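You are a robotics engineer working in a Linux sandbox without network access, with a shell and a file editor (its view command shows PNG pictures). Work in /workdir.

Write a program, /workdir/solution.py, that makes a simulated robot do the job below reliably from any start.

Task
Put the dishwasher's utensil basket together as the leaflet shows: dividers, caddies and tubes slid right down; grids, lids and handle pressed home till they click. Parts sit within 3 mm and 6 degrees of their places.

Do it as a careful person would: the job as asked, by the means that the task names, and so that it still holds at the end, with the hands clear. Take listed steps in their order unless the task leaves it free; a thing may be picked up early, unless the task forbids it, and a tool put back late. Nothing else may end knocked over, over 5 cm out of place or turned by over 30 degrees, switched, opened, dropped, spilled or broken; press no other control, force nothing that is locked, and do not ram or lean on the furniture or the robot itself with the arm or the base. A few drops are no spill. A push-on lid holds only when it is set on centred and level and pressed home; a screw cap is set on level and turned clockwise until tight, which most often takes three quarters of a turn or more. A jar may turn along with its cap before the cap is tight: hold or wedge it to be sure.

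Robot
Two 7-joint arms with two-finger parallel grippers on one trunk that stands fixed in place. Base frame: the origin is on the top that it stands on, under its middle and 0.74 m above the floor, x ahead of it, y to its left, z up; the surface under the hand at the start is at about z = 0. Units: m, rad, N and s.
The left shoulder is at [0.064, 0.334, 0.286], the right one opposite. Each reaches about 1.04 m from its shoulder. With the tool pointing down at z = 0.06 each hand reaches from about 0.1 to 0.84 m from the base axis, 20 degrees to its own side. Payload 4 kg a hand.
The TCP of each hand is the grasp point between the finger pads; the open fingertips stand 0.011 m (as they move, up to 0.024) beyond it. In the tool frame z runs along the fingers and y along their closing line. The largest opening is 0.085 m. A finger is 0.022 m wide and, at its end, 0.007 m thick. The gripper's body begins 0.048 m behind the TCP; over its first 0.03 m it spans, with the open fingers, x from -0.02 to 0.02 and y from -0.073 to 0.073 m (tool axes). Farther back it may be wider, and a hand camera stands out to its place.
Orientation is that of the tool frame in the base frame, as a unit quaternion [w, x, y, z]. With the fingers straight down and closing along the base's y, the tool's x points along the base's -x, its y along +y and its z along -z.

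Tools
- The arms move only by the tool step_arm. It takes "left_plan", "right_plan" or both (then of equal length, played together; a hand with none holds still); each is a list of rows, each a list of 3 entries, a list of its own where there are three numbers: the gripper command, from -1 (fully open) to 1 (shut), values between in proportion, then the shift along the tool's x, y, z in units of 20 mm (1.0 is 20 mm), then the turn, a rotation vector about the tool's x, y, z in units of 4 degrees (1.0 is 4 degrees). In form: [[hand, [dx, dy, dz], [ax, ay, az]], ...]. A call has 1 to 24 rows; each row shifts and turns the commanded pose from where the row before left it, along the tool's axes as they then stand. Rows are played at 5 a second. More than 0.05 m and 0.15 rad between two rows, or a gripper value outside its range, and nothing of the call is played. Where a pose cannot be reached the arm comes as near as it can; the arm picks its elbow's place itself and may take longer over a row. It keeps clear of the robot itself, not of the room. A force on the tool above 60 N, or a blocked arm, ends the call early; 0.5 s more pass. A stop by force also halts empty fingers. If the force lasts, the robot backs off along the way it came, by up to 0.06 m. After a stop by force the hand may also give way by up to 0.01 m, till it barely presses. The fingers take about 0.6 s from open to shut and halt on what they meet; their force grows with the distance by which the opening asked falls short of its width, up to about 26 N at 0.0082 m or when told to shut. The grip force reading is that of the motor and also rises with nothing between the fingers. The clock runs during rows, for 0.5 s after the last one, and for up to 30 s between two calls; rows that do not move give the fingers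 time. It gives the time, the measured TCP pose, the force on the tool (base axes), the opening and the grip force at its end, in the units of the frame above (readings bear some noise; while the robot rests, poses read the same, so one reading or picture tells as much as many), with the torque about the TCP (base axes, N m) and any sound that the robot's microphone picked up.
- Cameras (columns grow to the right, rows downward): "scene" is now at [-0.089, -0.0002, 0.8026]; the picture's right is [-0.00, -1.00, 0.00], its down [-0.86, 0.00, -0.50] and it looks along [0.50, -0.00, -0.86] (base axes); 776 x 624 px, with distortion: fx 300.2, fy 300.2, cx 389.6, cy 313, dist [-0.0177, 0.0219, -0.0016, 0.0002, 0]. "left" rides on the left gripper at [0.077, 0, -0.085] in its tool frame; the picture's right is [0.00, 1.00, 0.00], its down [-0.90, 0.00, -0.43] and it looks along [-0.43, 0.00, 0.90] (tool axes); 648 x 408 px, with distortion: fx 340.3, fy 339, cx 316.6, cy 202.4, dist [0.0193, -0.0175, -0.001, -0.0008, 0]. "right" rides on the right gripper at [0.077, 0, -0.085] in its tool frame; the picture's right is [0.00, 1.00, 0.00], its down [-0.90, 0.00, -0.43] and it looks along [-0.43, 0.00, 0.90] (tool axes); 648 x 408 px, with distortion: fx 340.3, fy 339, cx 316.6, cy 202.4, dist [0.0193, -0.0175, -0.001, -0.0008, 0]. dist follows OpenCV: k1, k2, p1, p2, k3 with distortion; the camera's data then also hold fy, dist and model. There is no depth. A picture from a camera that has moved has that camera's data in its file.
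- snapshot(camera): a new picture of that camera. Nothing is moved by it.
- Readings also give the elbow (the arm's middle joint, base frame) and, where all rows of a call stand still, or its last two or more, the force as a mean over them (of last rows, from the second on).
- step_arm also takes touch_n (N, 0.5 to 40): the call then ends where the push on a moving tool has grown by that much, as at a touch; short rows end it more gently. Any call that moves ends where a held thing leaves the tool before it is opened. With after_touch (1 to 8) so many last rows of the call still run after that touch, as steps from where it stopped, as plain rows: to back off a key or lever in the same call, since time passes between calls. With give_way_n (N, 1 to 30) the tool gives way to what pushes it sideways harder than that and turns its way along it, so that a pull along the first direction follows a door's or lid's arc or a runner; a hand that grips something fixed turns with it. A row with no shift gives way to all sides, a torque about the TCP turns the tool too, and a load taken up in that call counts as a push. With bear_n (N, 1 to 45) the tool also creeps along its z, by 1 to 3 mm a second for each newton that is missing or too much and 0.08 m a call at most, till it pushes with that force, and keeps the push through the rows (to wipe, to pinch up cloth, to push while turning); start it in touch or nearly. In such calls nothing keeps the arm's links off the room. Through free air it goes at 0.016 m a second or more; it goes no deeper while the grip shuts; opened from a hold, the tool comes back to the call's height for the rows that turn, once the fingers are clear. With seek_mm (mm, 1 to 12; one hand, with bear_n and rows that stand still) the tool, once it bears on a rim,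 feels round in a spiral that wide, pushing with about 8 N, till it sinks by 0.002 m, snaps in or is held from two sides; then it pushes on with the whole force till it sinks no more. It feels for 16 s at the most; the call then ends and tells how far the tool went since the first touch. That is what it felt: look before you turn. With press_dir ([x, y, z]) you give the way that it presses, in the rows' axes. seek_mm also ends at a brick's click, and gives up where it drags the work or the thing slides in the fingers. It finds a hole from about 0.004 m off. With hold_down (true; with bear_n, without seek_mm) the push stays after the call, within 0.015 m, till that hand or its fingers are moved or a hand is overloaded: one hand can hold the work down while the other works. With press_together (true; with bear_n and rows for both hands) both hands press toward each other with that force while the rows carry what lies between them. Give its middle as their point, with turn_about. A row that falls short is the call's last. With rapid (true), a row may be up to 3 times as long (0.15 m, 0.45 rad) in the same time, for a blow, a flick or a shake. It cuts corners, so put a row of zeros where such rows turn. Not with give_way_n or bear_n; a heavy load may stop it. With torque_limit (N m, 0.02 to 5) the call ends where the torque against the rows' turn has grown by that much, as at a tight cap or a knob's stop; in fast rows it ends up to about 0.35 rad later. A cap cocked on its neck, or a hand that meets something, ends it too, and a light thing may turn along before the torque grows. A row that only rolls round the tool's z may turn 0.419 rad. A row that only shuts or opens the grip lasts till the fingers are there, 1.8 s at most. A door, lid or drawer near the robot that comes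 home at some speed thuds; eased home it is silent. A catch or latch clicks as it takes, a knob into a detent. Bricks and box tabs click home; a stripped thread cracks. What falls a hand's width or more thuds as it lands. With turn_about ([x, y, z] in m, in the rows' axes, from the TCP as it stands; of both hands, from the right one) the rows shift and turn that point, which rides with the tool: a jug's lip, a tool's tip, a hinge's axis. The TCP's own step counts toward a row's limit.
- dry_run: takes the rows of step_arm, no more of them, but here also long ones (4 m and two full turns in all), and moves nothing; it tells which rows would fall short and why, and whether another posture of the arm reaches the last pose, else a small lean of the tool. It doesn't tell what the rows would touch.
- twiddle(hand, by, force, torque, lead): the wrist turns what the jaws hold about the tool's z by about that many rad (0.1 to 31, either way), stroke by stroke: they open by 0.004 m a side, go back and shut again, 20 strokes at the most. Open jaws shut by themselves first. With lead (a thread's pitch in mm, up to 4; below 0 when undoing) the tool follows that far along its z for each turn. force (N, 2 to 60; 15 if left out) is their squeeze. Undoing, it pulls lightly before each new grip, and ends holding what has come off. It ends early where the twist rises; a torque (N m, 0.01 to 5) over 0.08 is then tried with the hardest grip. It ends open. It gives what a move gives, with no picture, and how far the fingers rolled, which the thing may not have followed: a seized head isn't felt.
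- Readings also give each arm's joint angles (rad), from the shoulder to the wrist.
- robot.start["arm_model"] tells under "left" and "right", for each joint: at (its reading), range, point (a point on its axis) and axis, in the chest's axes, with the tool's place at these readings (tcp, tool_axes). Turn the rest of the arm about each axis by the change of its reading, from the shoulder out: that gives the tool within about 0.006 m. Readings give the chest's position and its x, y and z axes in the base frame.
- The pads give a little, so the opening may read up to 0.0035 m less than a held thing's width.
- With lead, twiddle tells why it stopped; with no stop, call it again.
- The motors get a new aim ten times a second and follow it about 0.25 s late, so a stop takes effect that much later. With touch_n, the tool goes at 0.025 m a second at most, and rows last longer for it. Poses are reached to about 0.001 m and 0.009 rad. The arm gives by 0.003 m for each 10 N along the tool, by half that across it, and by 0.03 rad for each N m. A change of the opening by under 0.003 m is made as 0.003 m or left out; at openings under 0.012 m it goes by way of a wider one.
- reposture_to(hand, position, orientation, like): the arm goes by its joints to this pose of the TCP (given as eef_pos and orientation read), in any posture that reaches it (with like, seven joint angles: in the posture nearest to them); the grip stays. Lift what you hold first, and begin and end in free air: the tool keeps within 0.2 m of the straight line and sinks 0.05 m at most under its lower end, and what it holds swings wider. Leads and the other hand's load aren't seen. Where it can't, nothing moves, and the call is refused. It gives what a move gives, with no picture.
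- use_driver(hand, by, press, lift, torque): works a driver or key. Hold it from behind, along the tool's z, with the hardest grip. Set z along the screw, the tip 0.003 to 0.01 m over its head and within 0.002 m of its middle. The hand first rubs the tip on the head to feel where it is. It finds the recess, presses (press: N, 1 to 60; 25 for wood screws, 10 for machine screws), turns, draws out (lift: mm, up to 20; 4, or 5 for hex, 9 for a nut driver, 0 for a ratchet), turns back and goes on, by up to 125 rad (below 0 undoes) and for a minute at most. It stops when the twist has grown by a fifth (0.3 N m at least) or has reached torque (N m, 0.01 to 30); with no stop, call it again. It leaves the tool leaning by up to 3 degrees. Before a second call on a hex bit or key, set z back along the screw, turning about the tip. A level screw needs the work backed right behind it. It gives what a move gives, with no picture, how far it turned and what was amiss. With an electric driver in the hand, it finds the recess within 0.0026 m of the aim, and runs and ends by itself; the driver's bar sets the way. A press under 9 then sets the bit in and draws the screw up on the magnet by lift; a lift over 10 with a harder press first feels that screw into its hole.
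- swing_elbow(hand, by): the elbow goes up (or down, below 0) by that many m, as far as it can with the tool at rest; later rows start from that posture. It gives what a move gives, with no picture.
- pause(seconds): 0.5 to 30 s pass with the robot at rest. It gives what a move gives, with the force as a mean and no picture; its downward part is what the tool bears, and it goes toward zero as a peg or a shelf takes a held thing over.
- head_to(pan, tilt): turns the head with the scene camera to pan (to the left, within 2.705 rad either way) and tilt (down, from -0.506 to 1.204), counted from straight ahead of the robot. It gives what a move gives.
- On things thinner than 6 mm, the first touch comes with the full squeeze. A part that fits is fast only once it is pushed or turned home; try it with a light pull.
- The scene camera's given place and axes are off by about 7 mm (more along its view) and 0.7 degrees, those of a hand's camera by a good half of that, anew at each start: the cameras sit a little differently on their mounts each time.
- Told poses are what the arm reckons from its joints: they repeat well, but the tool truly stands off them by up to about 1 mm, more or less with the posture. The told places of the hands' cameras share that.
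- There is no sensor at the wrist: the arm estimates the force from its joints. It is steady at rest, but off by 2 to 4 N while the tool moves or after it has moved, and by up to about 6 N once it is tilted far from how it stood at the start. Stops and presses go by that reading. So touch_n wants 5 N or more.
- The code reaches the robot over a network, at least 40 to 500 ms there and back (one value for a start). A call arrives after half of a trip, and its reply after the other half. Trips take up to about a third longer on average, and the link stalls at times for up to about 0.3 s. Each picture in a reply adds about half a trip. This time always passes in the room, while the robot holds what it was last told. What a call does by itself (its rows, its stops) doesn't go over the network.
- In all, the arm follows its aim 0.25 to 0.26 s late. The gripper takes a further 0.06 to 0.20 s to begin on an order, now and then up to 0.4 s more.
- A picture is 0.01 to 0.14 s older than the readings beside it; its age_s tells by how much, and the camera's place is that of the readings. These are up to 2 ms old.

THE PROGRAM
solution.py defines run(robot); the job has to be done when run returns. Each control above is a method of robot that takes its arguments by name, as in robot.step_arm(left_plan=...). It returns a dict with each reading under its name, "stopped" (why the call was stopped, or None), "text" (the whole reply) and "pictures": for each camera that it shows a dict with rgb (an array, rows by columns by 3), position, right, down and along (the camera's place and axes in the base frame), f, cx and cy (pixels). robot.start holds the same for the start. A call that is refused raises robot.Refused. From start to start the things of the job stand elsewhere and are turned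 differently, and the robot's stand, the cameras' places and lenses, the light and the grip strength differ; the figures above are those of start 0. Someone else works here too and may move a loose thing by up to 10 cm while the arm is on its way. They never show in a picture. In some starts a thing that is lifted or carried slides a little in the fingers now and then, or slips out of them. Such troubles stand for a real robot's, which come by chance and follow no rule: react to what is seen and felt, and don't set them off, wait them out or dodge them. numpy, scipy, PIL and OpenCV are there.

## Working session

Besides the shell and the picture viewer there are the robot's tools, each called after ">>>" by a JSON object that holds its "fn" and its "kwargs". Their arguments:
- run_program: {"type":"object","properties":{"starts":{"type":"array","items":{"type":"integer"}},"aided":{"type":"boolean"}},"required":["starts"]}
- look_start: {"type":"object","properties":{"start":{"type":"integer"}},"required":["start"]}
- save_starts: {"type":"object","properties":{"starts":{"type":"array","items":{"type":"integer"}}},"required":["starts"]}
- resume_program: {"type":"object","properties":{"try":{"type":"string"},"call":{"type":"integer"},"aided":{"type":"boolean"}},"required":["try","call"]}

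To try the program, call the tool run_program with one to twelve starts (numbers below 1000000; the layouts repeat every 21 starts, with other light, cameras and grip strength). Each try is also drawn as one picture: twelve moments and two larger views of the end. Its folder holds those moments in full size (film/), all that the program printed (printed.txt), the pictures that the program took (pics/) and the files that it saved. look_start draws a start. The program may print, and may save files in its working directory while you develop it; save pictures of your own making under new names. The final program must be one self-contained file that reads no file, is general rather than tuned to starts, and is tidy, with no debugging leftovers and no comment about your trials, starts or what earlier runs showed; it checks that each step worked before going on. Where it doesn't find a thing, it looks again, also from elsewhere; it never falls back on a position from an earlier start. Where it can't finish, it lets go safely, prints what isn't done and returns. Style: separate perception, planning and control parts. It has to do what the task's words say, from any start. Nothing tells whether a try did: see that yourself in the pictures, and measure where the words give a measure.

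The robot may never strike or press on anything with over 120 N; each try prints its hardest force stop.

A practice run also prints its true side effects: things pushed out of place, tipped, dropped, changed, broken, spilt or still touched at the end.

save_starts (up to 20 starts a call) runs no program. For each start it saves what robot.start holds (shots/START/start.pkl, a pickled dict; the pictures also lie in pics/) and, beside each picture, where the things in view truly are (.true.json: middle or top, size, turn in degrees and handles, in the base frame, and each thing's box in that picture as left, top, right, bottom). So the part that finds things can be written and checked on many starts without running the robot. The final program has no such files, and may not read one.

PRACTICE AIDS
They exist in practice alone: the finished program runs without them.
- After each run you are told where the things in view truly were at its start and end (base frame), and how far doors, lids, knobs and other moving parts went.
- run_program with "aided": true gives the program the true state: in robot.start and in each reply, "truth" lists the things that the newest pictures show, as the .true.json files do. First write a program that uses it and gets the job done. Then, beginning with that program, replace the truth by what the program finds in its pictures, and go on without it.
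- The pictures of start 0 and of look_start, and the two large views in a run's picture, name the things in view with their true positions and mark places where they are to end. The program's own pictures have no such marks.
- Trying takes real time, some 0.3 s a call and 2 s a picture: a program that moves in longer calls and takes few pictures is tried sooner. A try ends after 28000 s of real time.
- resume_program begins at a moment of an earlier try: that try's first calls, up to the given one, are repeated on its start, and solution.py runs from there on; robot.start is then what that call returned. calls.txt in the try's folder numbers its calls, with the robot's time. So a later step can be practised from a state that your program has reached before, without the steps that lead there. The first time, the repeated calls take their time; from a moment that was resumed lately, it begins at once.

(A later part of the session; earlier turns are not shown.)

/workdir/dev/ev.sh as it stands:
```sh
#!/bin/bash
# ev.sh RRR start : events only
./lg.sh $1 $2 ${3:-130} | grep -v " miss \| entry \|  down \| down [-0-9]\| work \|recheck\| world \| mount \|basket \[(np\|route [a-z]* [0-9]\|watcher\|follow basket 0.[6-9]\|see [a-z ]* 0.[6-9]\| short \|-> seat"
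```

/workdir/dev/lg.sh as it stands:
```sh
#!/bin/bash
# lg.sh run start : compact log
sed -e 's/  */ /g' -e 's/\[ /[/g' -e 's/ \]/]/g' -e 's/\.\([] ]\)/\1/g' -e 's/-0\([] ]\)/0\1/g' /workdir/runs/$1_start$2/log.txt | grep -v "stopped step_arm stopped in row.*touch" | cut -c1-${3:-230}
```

```bash
cd /workdir/dev; ./ev.sh 037 5 170 | cut -c1-170; for s in 2 8 10 14 18; do echo "--- $s"; grep -E "INJECT d|TROUBLE|GIVEN|tip out|drag|slide basket|pressed on|Traceback|cpu" ../runs/037_start$s/log.txt | cut -c1-130; done
```

```text
 168.9 c56 p17 slide basket left [0 -40 0 0 0 0]
 224.4 c64 p18 gripped 0.0067 [-0.2 0.5 0.2 -0.2 0 0.2]
 232.0 c69 p19 slid 0.76 [0.6 -0.4 0 0 0 -0.2]
 232.0 c69 p19 == divider left from [0.399 0.47 0.053] seat lean 0 cost 0.0
 251.1 c80 p20 gripped 0.0029 [0.1 -0.6 -0.3 0.2 0 0]
 281.8 c92 p22 INJECT at rim
 281.8 c94 p22 INJECT divider [0.438 0.202 0.16]
 286.7 c95 p22 TROUBLE the divider slipped out of the fingers
 318.3 c108 p26 by holes 0.83 [0.355 0.273 0.014] 0 truth[1.0, -0.3, 2.2, 0.4] tilt 90
 318.3 c108 p26 == divider left from [0.355 0.273 0.014] PINCH83 lean 15 cost 5.3
 353.9 c117 p27 gripped 0.082 [-0.1 3 1.9 0.3 -0.3 -0.1]
 355.4 c118 p27 -> HANDOVER [0.363 0.034 0.236] -96 -1.4
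 384.9 c132 p30 stopped step_arm stopped in row 1 (left hand): the held thing left the tool; the commanded pose is now the measured one [-0.8 0.5 -1.4]
 384.9 c132 p30 gripped 0.0029 [1 -1.3 -2.4 -0.2 -0.2 0.3]
 444.2 c161 p38 seat 0.43 [-0.1 0 -0.5 0 0 -0.2] truth[0.7, -1.1, -0.6, -0.1] tilt 0
 444.2 c161 p38 == divider left from [0.395 0.394 0.053] PINCH3 lean 20 cost 2.2
 462.9 c168 p39 see divider 0.56 [-9.7 2.7 -0.1 0 0.2 0.3] truth[-8.9, 1.5, 1.1, 0.3] tilt 0
 466.6 c171 p40 see divider 0.59 [1.3 -0.3 0.1 -0.1 0.3 -0.1] truth[-7.4, 1.2, 1.1, 0.1] tilt 0
 474.5 c174 p40 gripped 0.0029 [-0.2 -0.4 0.3 -0.4 0.1 0]
 476.1 c175 p40 -> HANDOVER [0.352 -0.004 0.223] -19 -0.0
 488.8 c181 p41 route right None
 488.8 c181 p41 TROUBLE the right arm finds no way to its goal
 488.8 c181 p41 -> HANDOVER [0.352 -0.004 0.223] -19 -0.0
 491.2 c183 p42 route right None
 491.2 c183 p42 TROUBLE the right arm finds no way to its goal
 491.2 c183 p42 -> HANDOVER [0.352 -0.004 0.223] -19 -0.0
 493.6 c185 p43 route right None
 493.6 c185 p43 TROUBLE the right arm finds no way to its goal
 493.6 c185 p43 -> HANDOVER [0.352 -0.004 0.223] -19 -0.0
 496.1 c187 p44 route right None
 496.1 c187 p44 TROUBLE the right arm finds no way to its goal
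 496.1 c187 p44 -> HANDOVER [0.352 -0.004 0.223] -19 -0.0
 498.4 c189 p45 route right None
 498.4 c189 p45 TROUBLE the right arm finds no way to its goal
 498.4 c189 p45 -> HANDOVER [0.352 -0.004 0.223] -19 -0.0
 500.8 c191 p46 route right None
 500.8 c191 p46 TROUBLE the right arm finds no way to its goal
 500.8 c191 p46 -> HANDOVER [0.352 -0.004 0.223] -19 -0.0
 503.2 c193 p47 route right None
 503.2 c193 p47 TROUBLE the right arm finds no way to its goal
 503.2 c193 p47 -> HANDOVER [0.352 -0.004 0.223] -19 -0.0
 505.4 c195 p48 route right None
 505.4 c195 p48 TROUBLE the right arm finds no way to its goal
 505.4 c195 p48 -> HANDOVER [0.352 -0.004 0.223] -19 -0.0
 507.7 c197 p49 route right None
 507.7 c197 p49 TROUBLE the right arm finds no way to its goal
 507.7 c197 p49 -> HANDOVER [0.352 -0.004 0.223] -19 -0.0
 510.1 c199 p50 route right None
 510.1 c199 p50 TROUBLE the right arm finds no way to its goal
 510.1 c199 p50 -> HANDOVER [0.352 -0.004 0.223] -19 -0.0
 512.4 c201 p51 route right None
 512.4 c201 p51 TROUBLE the right arm finds no way to its goal
 512.4 c201 p51 -> HANDOVER [0.352 -0.004 0.223] -19 -0.0
 514.7 c203 p52 route right None
 514.7 c203 p52 TROUBLE the right arm finds no way to its goal
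 514.7 c203 p52 -> HANDOVER [0.352 -0.004 0.223] -19 -0.0
 517.0 c205 p53 route right None
 517.0 c205 p53 TROUBLE the right arm finds no way to its goal
 517.0 c205 p53 -> HANDOVER [0.352 -0.004 0.223] -19 -0.0
 519.3 c207 p54 route right None
 519.3 c207 p54 TROUBLE the right arm finds no way to its goal
 519.3 c207 p54 -> HANDOVER [0.352 -0.004 0.223] -19 -0.0
 521.7 c209 p55 route right None
 521.7 c209 p55 TROUBLE the right arm finds no way to its goal
 521.7 c209 p55 -> HANDOVER [0.352 -0.004 0.223] -19 -0.0
 524.0 c211 p56 route right None
 524.0 c211 p56 TROUBLE the right arm finds no way to its goal
 524.0 c211 p56 -> HANDOVER [0.352 -0.004 0.223] -19 -0.0
 526.4 c213 p57 route right None
 526.4 c213 p57 TROUBLE the right arm finds no way to its goal
 526.4 c213 p57 -> HANDOVER [0.352 -0.004 0.223] -19 -0.0
 528.6 c215 p58 route right None
 528.6 c215 p58 TROUBLE the right arm finds no way to its goal
 528.6 c215 p58 -> HANDOVER [0.352 -0.004 0.223] -19 -0.0
 531.0 c217 p59 route right None
 531.0 c217 p59 TROUBLE the right arm finds no way to its goal
 531.0 c217 p59 -> HANDOVER [0.352 -0.004 0.223] -19 -0.0
 533.4 c219 p60 route right None
 533.4 c219 p60 TROUBLE the right arm finds no way to its goal
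 533.4 c219 p60 -> HANDOVER [0.352 -0.004 0.223] -19 -0.0
 535.7 c221 p61 route right None
 535.7 c221 p61 TROUBLE the right arm finds no way to its goal
 535.7 c221 p61 -> HANDOVER [0.352 -0.004 0.223] -19 -0.0
 538.0 c223 p62 route right None
 538.0 c223 p62 TROUBLE the right arm finds no way to its goal
 538.0 c223 p62 -> HANDOVER [0.352 -0.004 0.223] -19 -0.0
 540.3 c225 p63 route right None
 540.3 c225 p63 TROUBLE the right arm finds no way to its goal
 540.3 c225 p63 -> HANDOVER [0.352 -0.004 0.223] -19 -0.0
 542.6 c227 p64 route right None
 542.6 c227 p64 TROUBLE the right arm finds no way to its goal
 542.6 c227 p64 -> HANDOVER [0.352 -0.004 0.223] -19 -0.0
 544.9 c229 p65 route right None
 544.9 c229 p65 TROUBLE the right arm finds no way to its goal
 544.9 c229 p65 -> HANDOVER [0.352 -0.004 0.223] -19 -0.0
 547.2 c231 p66 route right None
 547.2 c231 p66 TROUBLE the right arm finds no way to its goal
 547.2 c231 p66 -> HANDOVER [0.352 -0.004 0.223] -19 -0.0
 549.6 c233 p67 route right None
 549.6 c233 p67 TROUBLE the right arm finds no way to its goal
 549.6 c233 p67 -> HANDOVER [0.352 -0.004 0.223] -19 -0.0
 551.9 c235 p68 route right None
 551.9 c235 p68 TROUBLE the right arm finds no way to its goal
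 551.9 c235 p68 -> HANDOVER [0.352 -0.004 0.223] -19 -0.0
 554.3 c237 p69 route right None
 554.3 c237 p69 TROUBLE the right arm finds no way to its goal
 554.3 c237 p69 -> HANDOVER [0.352 -0.004 0.223] -19 -0.0
 556.6 c239 p70 route right None
 556.6 c239 p70 TROUBLE the right arm finds no way to its goal
 556.6 c239 p70 -> HANDOVER [0.352 -0.004 0.223] -19 -0.0
 558.9 c241 p71 route right None
 558.9 c241 p71 TROUBLE the right arm finds no way to its goal
 558.9 c241 p71 -> HANDOVER [0.352 -0.004 0.223] -19 -0.0
 561.2 c243 p72 route right None
 561.2 c243 p72 TROUBLE the right arm finds no way to its goal
 561.2 c243 p72 -> HANDOVER [0.352 -0.004 0.223] -19 -0.0
 563.5 c245 p73 route right None
 563.5 c245 p73 TROUBLE the right arm finds no way to its goal
 563.5 c245 p73 -> HANDOVER [0.352 -0.004 0.223] -19 -0.0
 565.8 c247 p74 route right None
 565.8 c247 p74 TROUBLE the right arm finds no way to its goal
 565.8 c247 p74 -> HANDOVER [0.352 -0.004 0.223] -19 -0.0
 568.1 c249 p75 route right None
 568.1 c249 p75 TROUBLE the right arm finds no way to its goal
 568.1 c249 p75 -> HANDOVER [0.352 -0.004 0.223] -19 -0.0
 570.5 c251 p76 route right None
 570.5 c251 p76 TROUBLE the right arm finds no way to its goal
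 570.5 c251 p76 -> HANDOVER [0.352 -0.004 0.223] -19 -0.0
 572.7 c253 p77 route right None
 572.7 c253 p77 TROUBLE the right arm finds no way to its goal
 572.7 c253 p77 -> HANDOVER [0.352 -0.004 0.223] -19 -0.0
 575.0 c255 p78 route right None
 575.0 c255 p78 TROUBLE the right arm finds no way to its goal
 575.0 c255 p78 -> HANDOVER [0.352 -0.004 0.223] -19 -0.0
 577.3 c257 p79 route right None
 577.3 c257 p79 TROUBLE the right arm finds no way to its goal
 577.3 c257 p79 -> HANDOVER [0.352 -0.004 0.223] -19 -0.0
 579.7 c259 p80 route right None
 579.7 c259 p80 TROUBLE the right arm finds no way to its goal
 579.7 c259 p80 GIVEN UP a divider could not be put in
 618.2 c270 p81 cpu 104
--- 2
 244.3 c80 p20 INJECT divider [0.376 0.012 0.191]
 248.9 c81 p20 TROUBLE the divider slipped out of the fingers
 279.3 c94 p24 tip out ('right', array([0.24, 0.03, 0.  ]), array([-13., -42.,  98.]))
 694.1 c274 p63 cpu 98
--- 8
 237.4 c86 p22 INJECT divider [0.473 0.212 0.191]
 241.5 c87 p22 TROUBLE the divider slipped out of the fingers
 269.0 c100 p26 tip out ('right', array([0.27, 0.09, 0.  ]), array([  6., -42.,  98.]))
 446.3 c180 p44 slide basket left [  0. -10.   0.   0.   0.   0.]
 618.6 c264 p59 INJECT divider [ 0.361 -0.001  0.269]
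 623.0 c265 p59 TROUBLE the divider slipped out of the fingers
 781.0 c330 p73 cpu 97
--- 10
 160.1 c56 p17 slide basket left [-15.  20.   0.   0.   0.   0.]
 284.4 c88 p20 INJECT divider [0.451 0.181 0.191]
 288.9 c89 p20 TROUBLE the divider slipped out of the fingers
 439.5 c156 p34 INJECT divider [ 0.255 -0.03   0.232]
 444.1 c157 p34 TROUBLE the divider slipped out of the fingers
 616.3 c224 p48 cpu 79
--- 14
 231.1 c75 p18 INJECT divider [0.432 0.244 0.19 ]
 235.4 c76 p18 TROUBLE the divider slipped out of the fingers
 483.1 c180 p41 cpu 63
--- 18
 216.0 c74 p18 INJECT divider [0.433 0.086 0.191]
 219.9 c75 p18 TROUBLE the divider slipped out of the fingers
 425.0 c171 p39 INJECT divider [0.444 0.066 0.19 ]
 429.1 c172 p39 TROUBLE the divider slipped out of the fingers
 480.1 c193 p44 TROUBLE the fingers didn't close on the divider
 525.2 c215 p49 TROUBLE the fingers didn't close on the divider
 676.6 c278 p63 cpu 80
```

```bash
cd /workdir/dev; ls; wc -l src/*
```

```text
a1.py
a2.py
build.py
cal0.pkl
cal0.py
cal1.pkl
cal1.py
cal2.pkl
cal2.py
cases.pkl
cfg.txt
clean_v4.py
col1.pkl
col1.py
col2.py
col3.py
col4.py
crop.py
data.py
dims.py
dv.py
e1.py
e2.py
ed.py
ev.sh
exp
f1.py
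f2.py
f3.py
lg.sh
lib0.py
lint.py
meas.py
mock.py
mont.py
ov0.py
q1.py
q2.py
q2.sh
resume.txt
sh.py
sm.py
sm.sh
src
src_v1
src_v2
src_v3
src_v3b
src_v4
src_v5
src_v6
src_v7
src_v8
src_v9
stat1.py
t1.py
t2.py
t3.py
t4.py
t5.py
t6.py
t7.py
t8.py
t9.py
u1.py
u2.py
u3.py
u4.py
u5.py
u6.py
u7.py
v1.py
v2.py
v3.py
v4.py
w1.py
w2.py
w3.py
x1.py
x2.py
x3.py
x4.py
x5.py
x6.py
x7.py
x8.py
y1.py
y2.py
y3.py
y4.py
z0.py
z1.py
z1.sh
z2.py
   130 src/a_geometry.py
   243 src/b_shapes.py
   337 src/c_vision.py
   600 src/d_finding.py
    74 src/e_kinematics.py
   203 src/f_world.py
   216 src/g_routes.py
   275 src/h_ways.py
   202 src/i_arm.py
   149 src/j_scout.py
   359 src/k_fitter.py
   212 src/l_job.py
  3000 total
```

```bash
cd /workdir/dev; cat src/k_fitter.py
```

```text
from j_scout import *  #DEV


# ======================================================================
# Control: taking hold and letting go
# ======================================================================

class Handler:
    def __init__(self, world, space, pilot):
        self.world, self.space, self.pilot = world, space, pilot

    def see(self, views, body):
        """Updates the pose of a thing that is about where it was; tells whether the views show it there."""
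        others = [other for other in self.world.things if other is not body]
        standing = body in self.world.assembly
        if standing:
            self.world.put(body, levelled(body.pose))
        seen, merit = follow(views, body, others, STANDING if standing else STILL if is_upright(body) else LYING)
        if body.shape in (CADDY, TUBE) and not standing and merit > 0.7 * LIKELY:
            turned, turned_merit = check_turn(views, seen, others)
            if turned_merit > merit and gap_between(seen.pose, turned.pose)[1] > 4 * DEG:
                seen, merit = turned, turned_merit
        STATE['host'] = merit  #LOG
        if not standing or merit < LIKELY:  #LOG
            note("see", body.shape.name, round(merit, 2), tw(body.pose, seen.pose), off_truth(seen))  #LOG
        if merit < LIKELY + 0.1 * (not standing):
            return False
        self.world.put(body, seen.pose)
        return True

    def see_from_aside(self, arm, body):
        """A picture of the body from another side than the hand's camera is on."""
        obstacles, side = self.space.obstacles(arm), heading(arm.aim)
        poses = (look_pose(arm, body.middle, side + turned * DEG, 55 * DEG, 0.3)
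                 for turned in (60, -60, 120, -120, 180))
        return [self.pilot.picture_from(arm, pose)
                for pose in islice((pose for pose in poses if self.space.reachable(arm, pose, obstacles)), 1)]

    def close_in(self, arm, body, grip):
        """Brings the open hand before the body, as a last look shows it."""
        start, views = body.pose, []
        for _ in range(3):
            before = body.pose
            views.append(self.pilot.picture_from(arm, body.pose @ grip.backed()))
            if not self.see(views, body):
                views += self.see_from_aside(arm, body) if len(views) == 1 else []
                if not self.see(views, body):
                    raise Trouble(f"the {body.shape.name} isn't where it was", body.middle)
            distance, angle = gap_between(start @ grip.pose, body.pose @ grip.pose)
            if distance > 12 * MM or angle > 12 * DEG:
                raise Trouble(f"the {body.shape.name} isn't as it was")
            distance, angle = gap_between(before @ grip.pose, body.pose @ grip.pose)
            if distance < 2.5 * MM and angle < 3 * DEG:
                break
        self.pilot.travel(arm, body.pose @ grip.backed())

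    @staticmethod
    def straddle(arm, goal, grip):
        """Gets the fingers over a thing that is barely narrower than they open: one goes first and nudges it."""
        tip = shift(0, grip.opening / 2, fingertip(grip.opening))
        rolled = tip @ turn(x=6 * DEG) @ inverse(tip)
        outside = goal @ shift(y=4 * MM) @ rolled
        arm.feel(outside @ shift(z=-25 * MM), outside @ shift(z=-6 * MM))
        arm.feel(outside @ shift(z=4 * MM), stride=1 * MM)
        nudged = frame(-7 * MM * goal[:3, 1]) @ arm.aim
        arm.feel(nudged, nudged @ inverse(rolled), stride=2 * MM, touch=12.0)

    def take_hold(self, arm, body, grip):
        arm.set_fingers(grip.opening)
        self.close_in(arm, body, grip)
        start, goal = arm.aim, body.pose @ grip.pose
        if grip.opening - grip.width < 5 * MM:
            self.straddle(arm, goal, grip)
        else:
            arm.feel(goal)
        if gap_between(arm.pose, goal)[0] < 6 * MM:
            arm.set_fingers(grip.width - 12 * MM)
            note("gripped", arm.opening, tw(goal, arm.pose))  #LOG
            if arm.has_between_pads(grip.width):
                arm.load, arm.grip = body, grip
                return
        note("missed", arm.opening, tw(goal, arm.pose))  #LOG
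        arm.set_fingers(grip.opening)
        arm.move(start, stride=12 * MM)
        raise Trouble(f"the fingers didn't close on the {body.shape.name}", body.middle)

    def pick(self, pick):
        self.pilot.make_way_for(pick.arm)
        self.take_hold(pick.arm, pick.part, pick.grip)
        pick.arm.rise(20 * MM, stride=7 * MM)

    def draw_out(self, pick):
        """Takes a part out of its slot, going by where the basket is seen."""
        arm, basket = pick.arm, self.world.basket
        self.pilot.make_way_for(arm)
        self.take_hold(arm, basket, replace(pick.grip, pose=inverse(basket.pose) @ pick.part.pose @ pick.grip.pose))
        arm.load, arm.grip = pick.part, pick.grip
        arm.rise(HANDLING[pick.part.shape].mouth + 10 * MM, stride=7 * MM)

    def see_held(self, arm, views):
        """Updates how the load lies in the hand; tells whether the views show it."""
        body, tool = arm.load, views[0].tool
        merit = see_in_hand(views, body, arm.held, self.world.things)
        STATE['held'] = merit  #LOG
        if merit > LIKELY:
            arm.grip = arm.grip.slid_to(inverse(between_pads(body, inverse(tool) @ body.pose, arm.held)))
        body.pose = tool @ arm.held
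        return merit > LIKELY

    @staticmethod
    def let_go(arm, share=1.0):
        """Opens the fingers a little and draws them off."""
        body, grip, arm.load = arm.load, arm.grip, None
        arm.set_fingers(grip.width + 10 * MM)
        arm.move(frame(share * body.pose[:3, :3] @ grip.retreat) @ arm.aim, stride=12 * MM)

    def set_down(self, arm, goal):
        """Lowers the load to the table."""
        self.pilot.make_way_for(arm)
        self.see_held(arm, [self.pilot.picture_from(arm, shift(z=30 * MM) @ goal @ arm.grip.pose)])
        arm.feel(*(shift(z=height) @ goal @ arm.grip.pose for height in (20 * MM, -8 * MM)), stride=2 * MM)
        arm.rise(1 * MM)
        self.let_go(arm)

    def set_down_below(self, arm):
        """Lowers the load onto whatever is under it."""
        arm.feel(shift(z=-arm.load.middle[2]) @ arm.aim)
        self.let_go(arm)

    def hand_over(self, arm, placing):
        taker, part = self.space.other(arm), arm.load
        self.pilot.make_way_for(arm)
        self.pilot.travel(arm, placing.goal @ arm.grip.pose)
        taker.set_fingers(placing.taking.opening)
        self.see_held(arm, [self.pilot.picture(arm),
                            self.pilot.picture_from(taker, part.pose @ placing.taking.backed(2))])
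        taker.feel(part.pose @ placing.taking.backed())
        self.take_hold(taker, part, placing.taking)
        self.let_go(arm, share=2)

    def drag(self, pick, move):
        """Bears on a part with the shut fingers and draws it along the table."""
        arm, part = pick.arm, pick.part
        self.pilot.make_way_for(arm)
        arm.set_fingers(0)
        self.close_in(arm, part, pick.grip)
        arm.feel(*(shift(z=height) @ part.pose @ pick.grip.pose for height in (8 * MM, -25 * MM)), stride=2 * MM)
        note("  bearing", arm.read("ft_force"), arm.pose[:3, 3])  #LOG
        arm.move(frame(move) @ arm.aim, stride=3 * MM, bear_n=8.0, press_dir=(-arm.aim[2, :3]).tolist())
        note("  bearing", arm.read("ft_force"), arm.pose[:3, 3])  #LOG
        arm.aim = arm.pose
        part.pose = frame(move) @ part.pose
        arm.rise(40 * MM)

    def slide_basket(self, pick, goal):
        arm, basket = pick.arm, self.world.basket
        self.pilot.make_way_for(arm)
        self.take_hold(arm, basket, pick.grip)
        start = basket.pose
        arm.feel(goal @ pick.grip.pose, touch=12.0)
        self.let_go(arm)
        reached, basket.pose = basket.pose, start
        self.world.put(basket, reached)
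        self.see([self.pilot.picture(arm)], basket)
        note("slid", round(STATE['host'], 2), tw(goal, basket.pose))  #LOG

    def pour(self, arm, tools):
        """Takes the held basket through these poses of the tool, and back at the height of the last one."""
        self.pilot.travel(arm, tools[0])
        for tool in tools[1:]:
            self.swing_with(arm, tool)
            arm.picture()  #LOG
        for tool in tools[-4::-2]:
            self.swing_with(arm, shift(z=max(0.0, (tools[-1] - tool)[2, 3])) @ tool)

    @staticmethod
    def swing_with(arm, goal):
        joints = arm.kinematics.solve(goal, arm.joints)
        if joints is None or arm.swing(joints, goal):
            arm.feel(goal, touch=20.0)


# ======================================================================
# Control: putting a part into its seat
# ======================================================================

# Shifts of the aim, in the part's x and y, for one try after another.
TRIES = np.array([(0, 0), (0, 0), (1, 0), (-1, 0), (0, 1), (0, -1), (2, 0), (-2, 0)]) * MM


class Fitter:
    def __init__(self, world, space, pilot, handler):
        self.world, self.space, self.pilot, self.handler = world, space, pilot, handler

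    def agree_on_basket(self, views):
        """Brings the views in line with one another by the basket, which they all show."""
        world, told = self.world, [view.pose for view in views]
        others = [body for body in world.things if body is not world.basket]
        for _ in range(2):
            seen = Body(world.basket.shape, levelled(world.basket.pose))
            merit = register(views, seen, others)
            STATE['host'] = merit  #LOG
            if merit > LIKELY + 0.1:
                return world.put(world.basket, seen.pose)
            note("basket?", round(merit, 2), tw(world.basket.pose, seen.pose))  #LOG
            for view, pose in zip(views, told):
                view.pose = pose
            self.handler.see(views, world.basket)
        raise Trouble("the basket isn't where it was", world.basket.middle)

    def see_host(self, views, seat):
        self.agree_on_basket(views)
        if seat.on:
            seat.on.part.pose = self.world.basket.pose @ seat.on.pose
            fit_alone(views, seat.on.part, self.world.things, HANGING, REGISTERED)

    def look_at_work(self, cameras, seat):
        """Sees the held part and its seat's host in the same pictures; gives the part's pose."""
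        world, arm, part, host = self.world, cameras[0], cameras[0].load, self.world.host(seat)
        views = [self.pilot.picture(each) for each in cameras]
        held, before = arm.held, host.pose  #LOG
        self.see_host(views, seat)
        views[0].tool = tool = views[0].pose @ inverse(arm.camera @ arm.mount)
        if not (self.handler.see_held(arm, views) and arm.grip.seating):
            arm.grip = replace(arm.grip, seating=False)
            arm.feel(shift(z=60 * MM) @ arm.aim, touch=15.0)
            raise Trouble(f"the {part.shape.name} isn't held as it was")
        seen = Body(host.shape, host.pose)
        fit(views, {part: Play(tool, in_hand_spread(part)), seen: Play(seen.pose, HANGING if seat.on else STANDING)},
            [body for body in world.things if body is not host], work_spreads(views))
        world.put(host, seen.pose)
        note("work", np.round([STATE['held'], STATE['host']], 2), "held", tw(held, inverse(tool) @ part.pose), "host", tw(before, host.pose))  #LOG
        return part.pose

    def line_up(self, cameras, seat, wanted, key):
        """Brings the held part to the wanted pose, which is given in the frame of the seat's host."""
        arm, host = cameras[0], self.world.host(seat)
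        for leeway in np.arange(0.6, 1.1, 0.1) * MM:
            pose = self.look_at_work(cameras, seat)
            miss = twist_between(pose @ key, host.pose @ wanted @ key)
            note("  miss", tw(wanted @ key, inverse(host.pose) @ pose @ key))  #LOG
            turned = np.abs(miss[3:]).max() > (0.6 if HANDLING[arm.load.shape].plate else 1.2) * DEG
            if not turned and np.abs(miss[:2]).max() < leeway and abs(miss[2]) < 1.2 * MM:
                break
            arm.feel(host.pose @ wanted @ inverse(pose) @ arm.aim if turned else frame(miss[:3].round(3)) @ arm.aim)

    def post_watcher(self, arm, ready, seated):
        """Brings the other hand's camera to see the held part at its seat; gives the hands that look."""
        watcher, shape = self.space.other(arm), arm.load.shape
        points = [HANDLING[shape].key + 8 * MM * corners_of(np.array([[-1] * 3, [1] * 3])), corners_of(shape.bounds)]
        watcher.set_fingers(WIDEST)
        poses = self.space.watch_poses(watcher, apply(ready, np.concatenate(points)), seated @ arm.grip.pose)
        for pose in islice(poses, 3):
            with suppress(Trouble):
                self.pilot.travel(watcher, pose)
                note("  watcher", np.round(pose[:3, 3], 2))  #LOG
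                return [arm, watcher]
        note("  watcher", False)  #LOG
        self.pilot.park(watcher)
        return [arm]

    def put_in(self, arm, seat, goal):
        """Lines the held part up with its seat and slides it down; gives the hands that look on."""
        host, handling = self.world.host(seat), HANDLING[seat.shape]
        mouth, camera_side = handling.mouth, arm.grip.pose[1, 0] > 0
        key = (HALF_TURN if handling.plate and not camera_side else np.eye(4)) @ frame(handling.key)

        def place(height, along=0.0, tilt=0.0, out=0.0):
            return shift(z=height) @ goal @ key @ shift(out, along) @ turn(x=-tilt) @ inverse(key)

        corner_first = (-1.3 * MM, 4 * DEG) if handling.plate else (0.0, 0.0)
        ready, aside = place(mouth + 5 * MM, *corner_first), 4 * MM * handling.railed
        high = place(CARRY_HEIGHT - (host.pose @ goal)[2, 3], *corner_first, out=aside)
        entry = [place(mouth - 5 * MM)]
        if handling.plate:
            entry = [place(mouth - 1.5 * MM, *corner_first), place(mouth - 4 * MM, 0.7 * MM, 4 * DEG),
                     place(mouth - 8 * MM, 1.2 * MM, 4 * DEG), place(mouth - 9 * MM, 0.8 * MM)]
        self.pilot.make_way_for(arm)
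        self.pilot.travel(arm, host.pose @ high @ arm.grip.pose)
        cameras = self.post_watcher(arm, host.pose @ ready, host.pose @ goal)
        way_down = [high, place(mouth + 5 * MM, *corner_first, out=aside)]
        for change in TRIES:
            self.look_at_work(cameras, seat)
            arm.feel(*(host.pose @ pose @ arm.grip.pose for pose in way_down))
            way_down = way_down[-1:]
            self.line_up(cameras, seat, ready, key)
            lined_up, base = arm.aim, shift(*change) @ inverse(host.pose @ ready) @ arm.aim
            stopped = arm.feel(*(host.pose @ pose @ base for pose in (ready, *entry)), stride=1 * MM)
            note("  entry", stopped and stopped[:30], tw(goal, inverse(host.pose) @ arm.pose @ arm.held))  #LOG
            if not stopped and self.slide_down(arm, host.pose @ goal @ key, key):
                return cameras
            arm.move(shift(z=(lined_up - arm.aim)[2, 3] + 4 * MM) @ arm.aim, stride=5 * MM)
        raise Trouble(f"the {seat.shape.name} doesn't go in", host.middle)

    @staticmethod
    def slide_down(arm, key_goal, key):
        """Lowers the part till it stands on something; tells whether it has gone in."""
        def height():
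            return (arm.load.pose @ key - key_goal)[2, 3]

        for _ in range(3):
            if height() < 12 * MM or not arm.feel(shift(z=8 * MM - height()) @ arm.aim, stride=4 * MM):
                arm.feel(shift(z=-10 * MM - height()) @ arm.aim, stride=1 * MM)
            note("  down", round(height() / MM, 1), arm.read("ft_force"))  #LOG
            if height() < 3.5 * MM:
                return True
            if height() > HANDLING[arm.load.shape].mouth - 15 * MM:
                return False
        return height() < 20 * MM

    def confirm(self, views, seat, part):
        """Notes the seat as filled if the part has clicked or the views show it right down."""
        world, host = self.world, self.world.host(seat)
        self.see_host(views, seat)
        home = min((host.pose @ seat.pose @ way for way in HANDLING[part.shape].turns),
                   key=lambda pose: gap_between(pose, part.pose)[1])
        merit = see_in_seat(views, part, home, world.things)
        note("  seat", round(merit, 2), np.round(self.world.offset(seat, part) / ((MM,) * 3 + (DEG,) * 3), 1), off_truth(part))  #LOG
        if not (seat.clicked or merit > (FAINT if part.shape is DIVIDER else LIKELY) and world.is_home(seat, part)):
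            raise Trouble(f"the {part.shape.name} isn't home", part.middle)
        world.fill(seat, part)

    @staticmethod
    @contextmanager
    def listening(arm, seat):
        """Takes a click that is heard meanwhile as the seat's."""
        arm.clicked = False
        try:
            yield
        finally:
            seat.clicked |= arm.clicked and HANDLING[seat.shape].clicks

    def mount(self, arm, placing):
        part, seat, clicks = arm.load, placing.seat, HANDLING[arm.load.shape].clicks
        with self.listening(arm, seat):
            cameras = self.put_in(arm, seat, placing.goal)
            if clicks:
                arm.press(32.0)
                note("  pressed", arm.clicked)  #LOG
            self.handler.let_go(arm, share=1.15)
        if clicks and not seat.clicked:
            raise Trouble(f"the {part.shape.name} didn't click", part.middle)
        self.confirm([self.pilot.picture(each) for each in cameras], seat, part)

    def press_home(self, pick, seat):
        """Presses on the top of a part that sits loosely in its seat, with the fingers shut."""
        arm, part, shape = pick.arm, pick.part, pick.part.shape
        self.pilot.make_way_for(arm)
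        arm.set_fingers(0)
        self.pilot.travel(arm, part.pose @ pick.grip.backed())
        start, top = arm.aim, (-23.5 * MM * (shape is CADDY) - 10.5 * MM * (shape is TUBE), 0, shape.bounds[1, 2])
        touching = frame(apply(part.pose, top), start[:3, :3]) @ shift(z=-fingertip(0))
        with self.listening(arm, seat):
            arm.feel(shift(z=15 * MM) @ touching, shift(z=-15 * MM) @ touching, stride=2 * MM)
            lowest = arm.press(32.0 if HANDLING[shape].clicks else 15.0)
            note("  pressed on", arm.clicked, round(((lowest - touching)[2, 3] + self.world.offset(seat, part)[2]) / MM, 1))  #LOG
            arm.move(start, stride=12 * MM)
        if (touching - lowest)[2, 3] > self.world.offset(seat, part)[2] + 6 * MM:
            raise Trouble(f"no {shape.name} is to be felt in its seat", part.middle)
```

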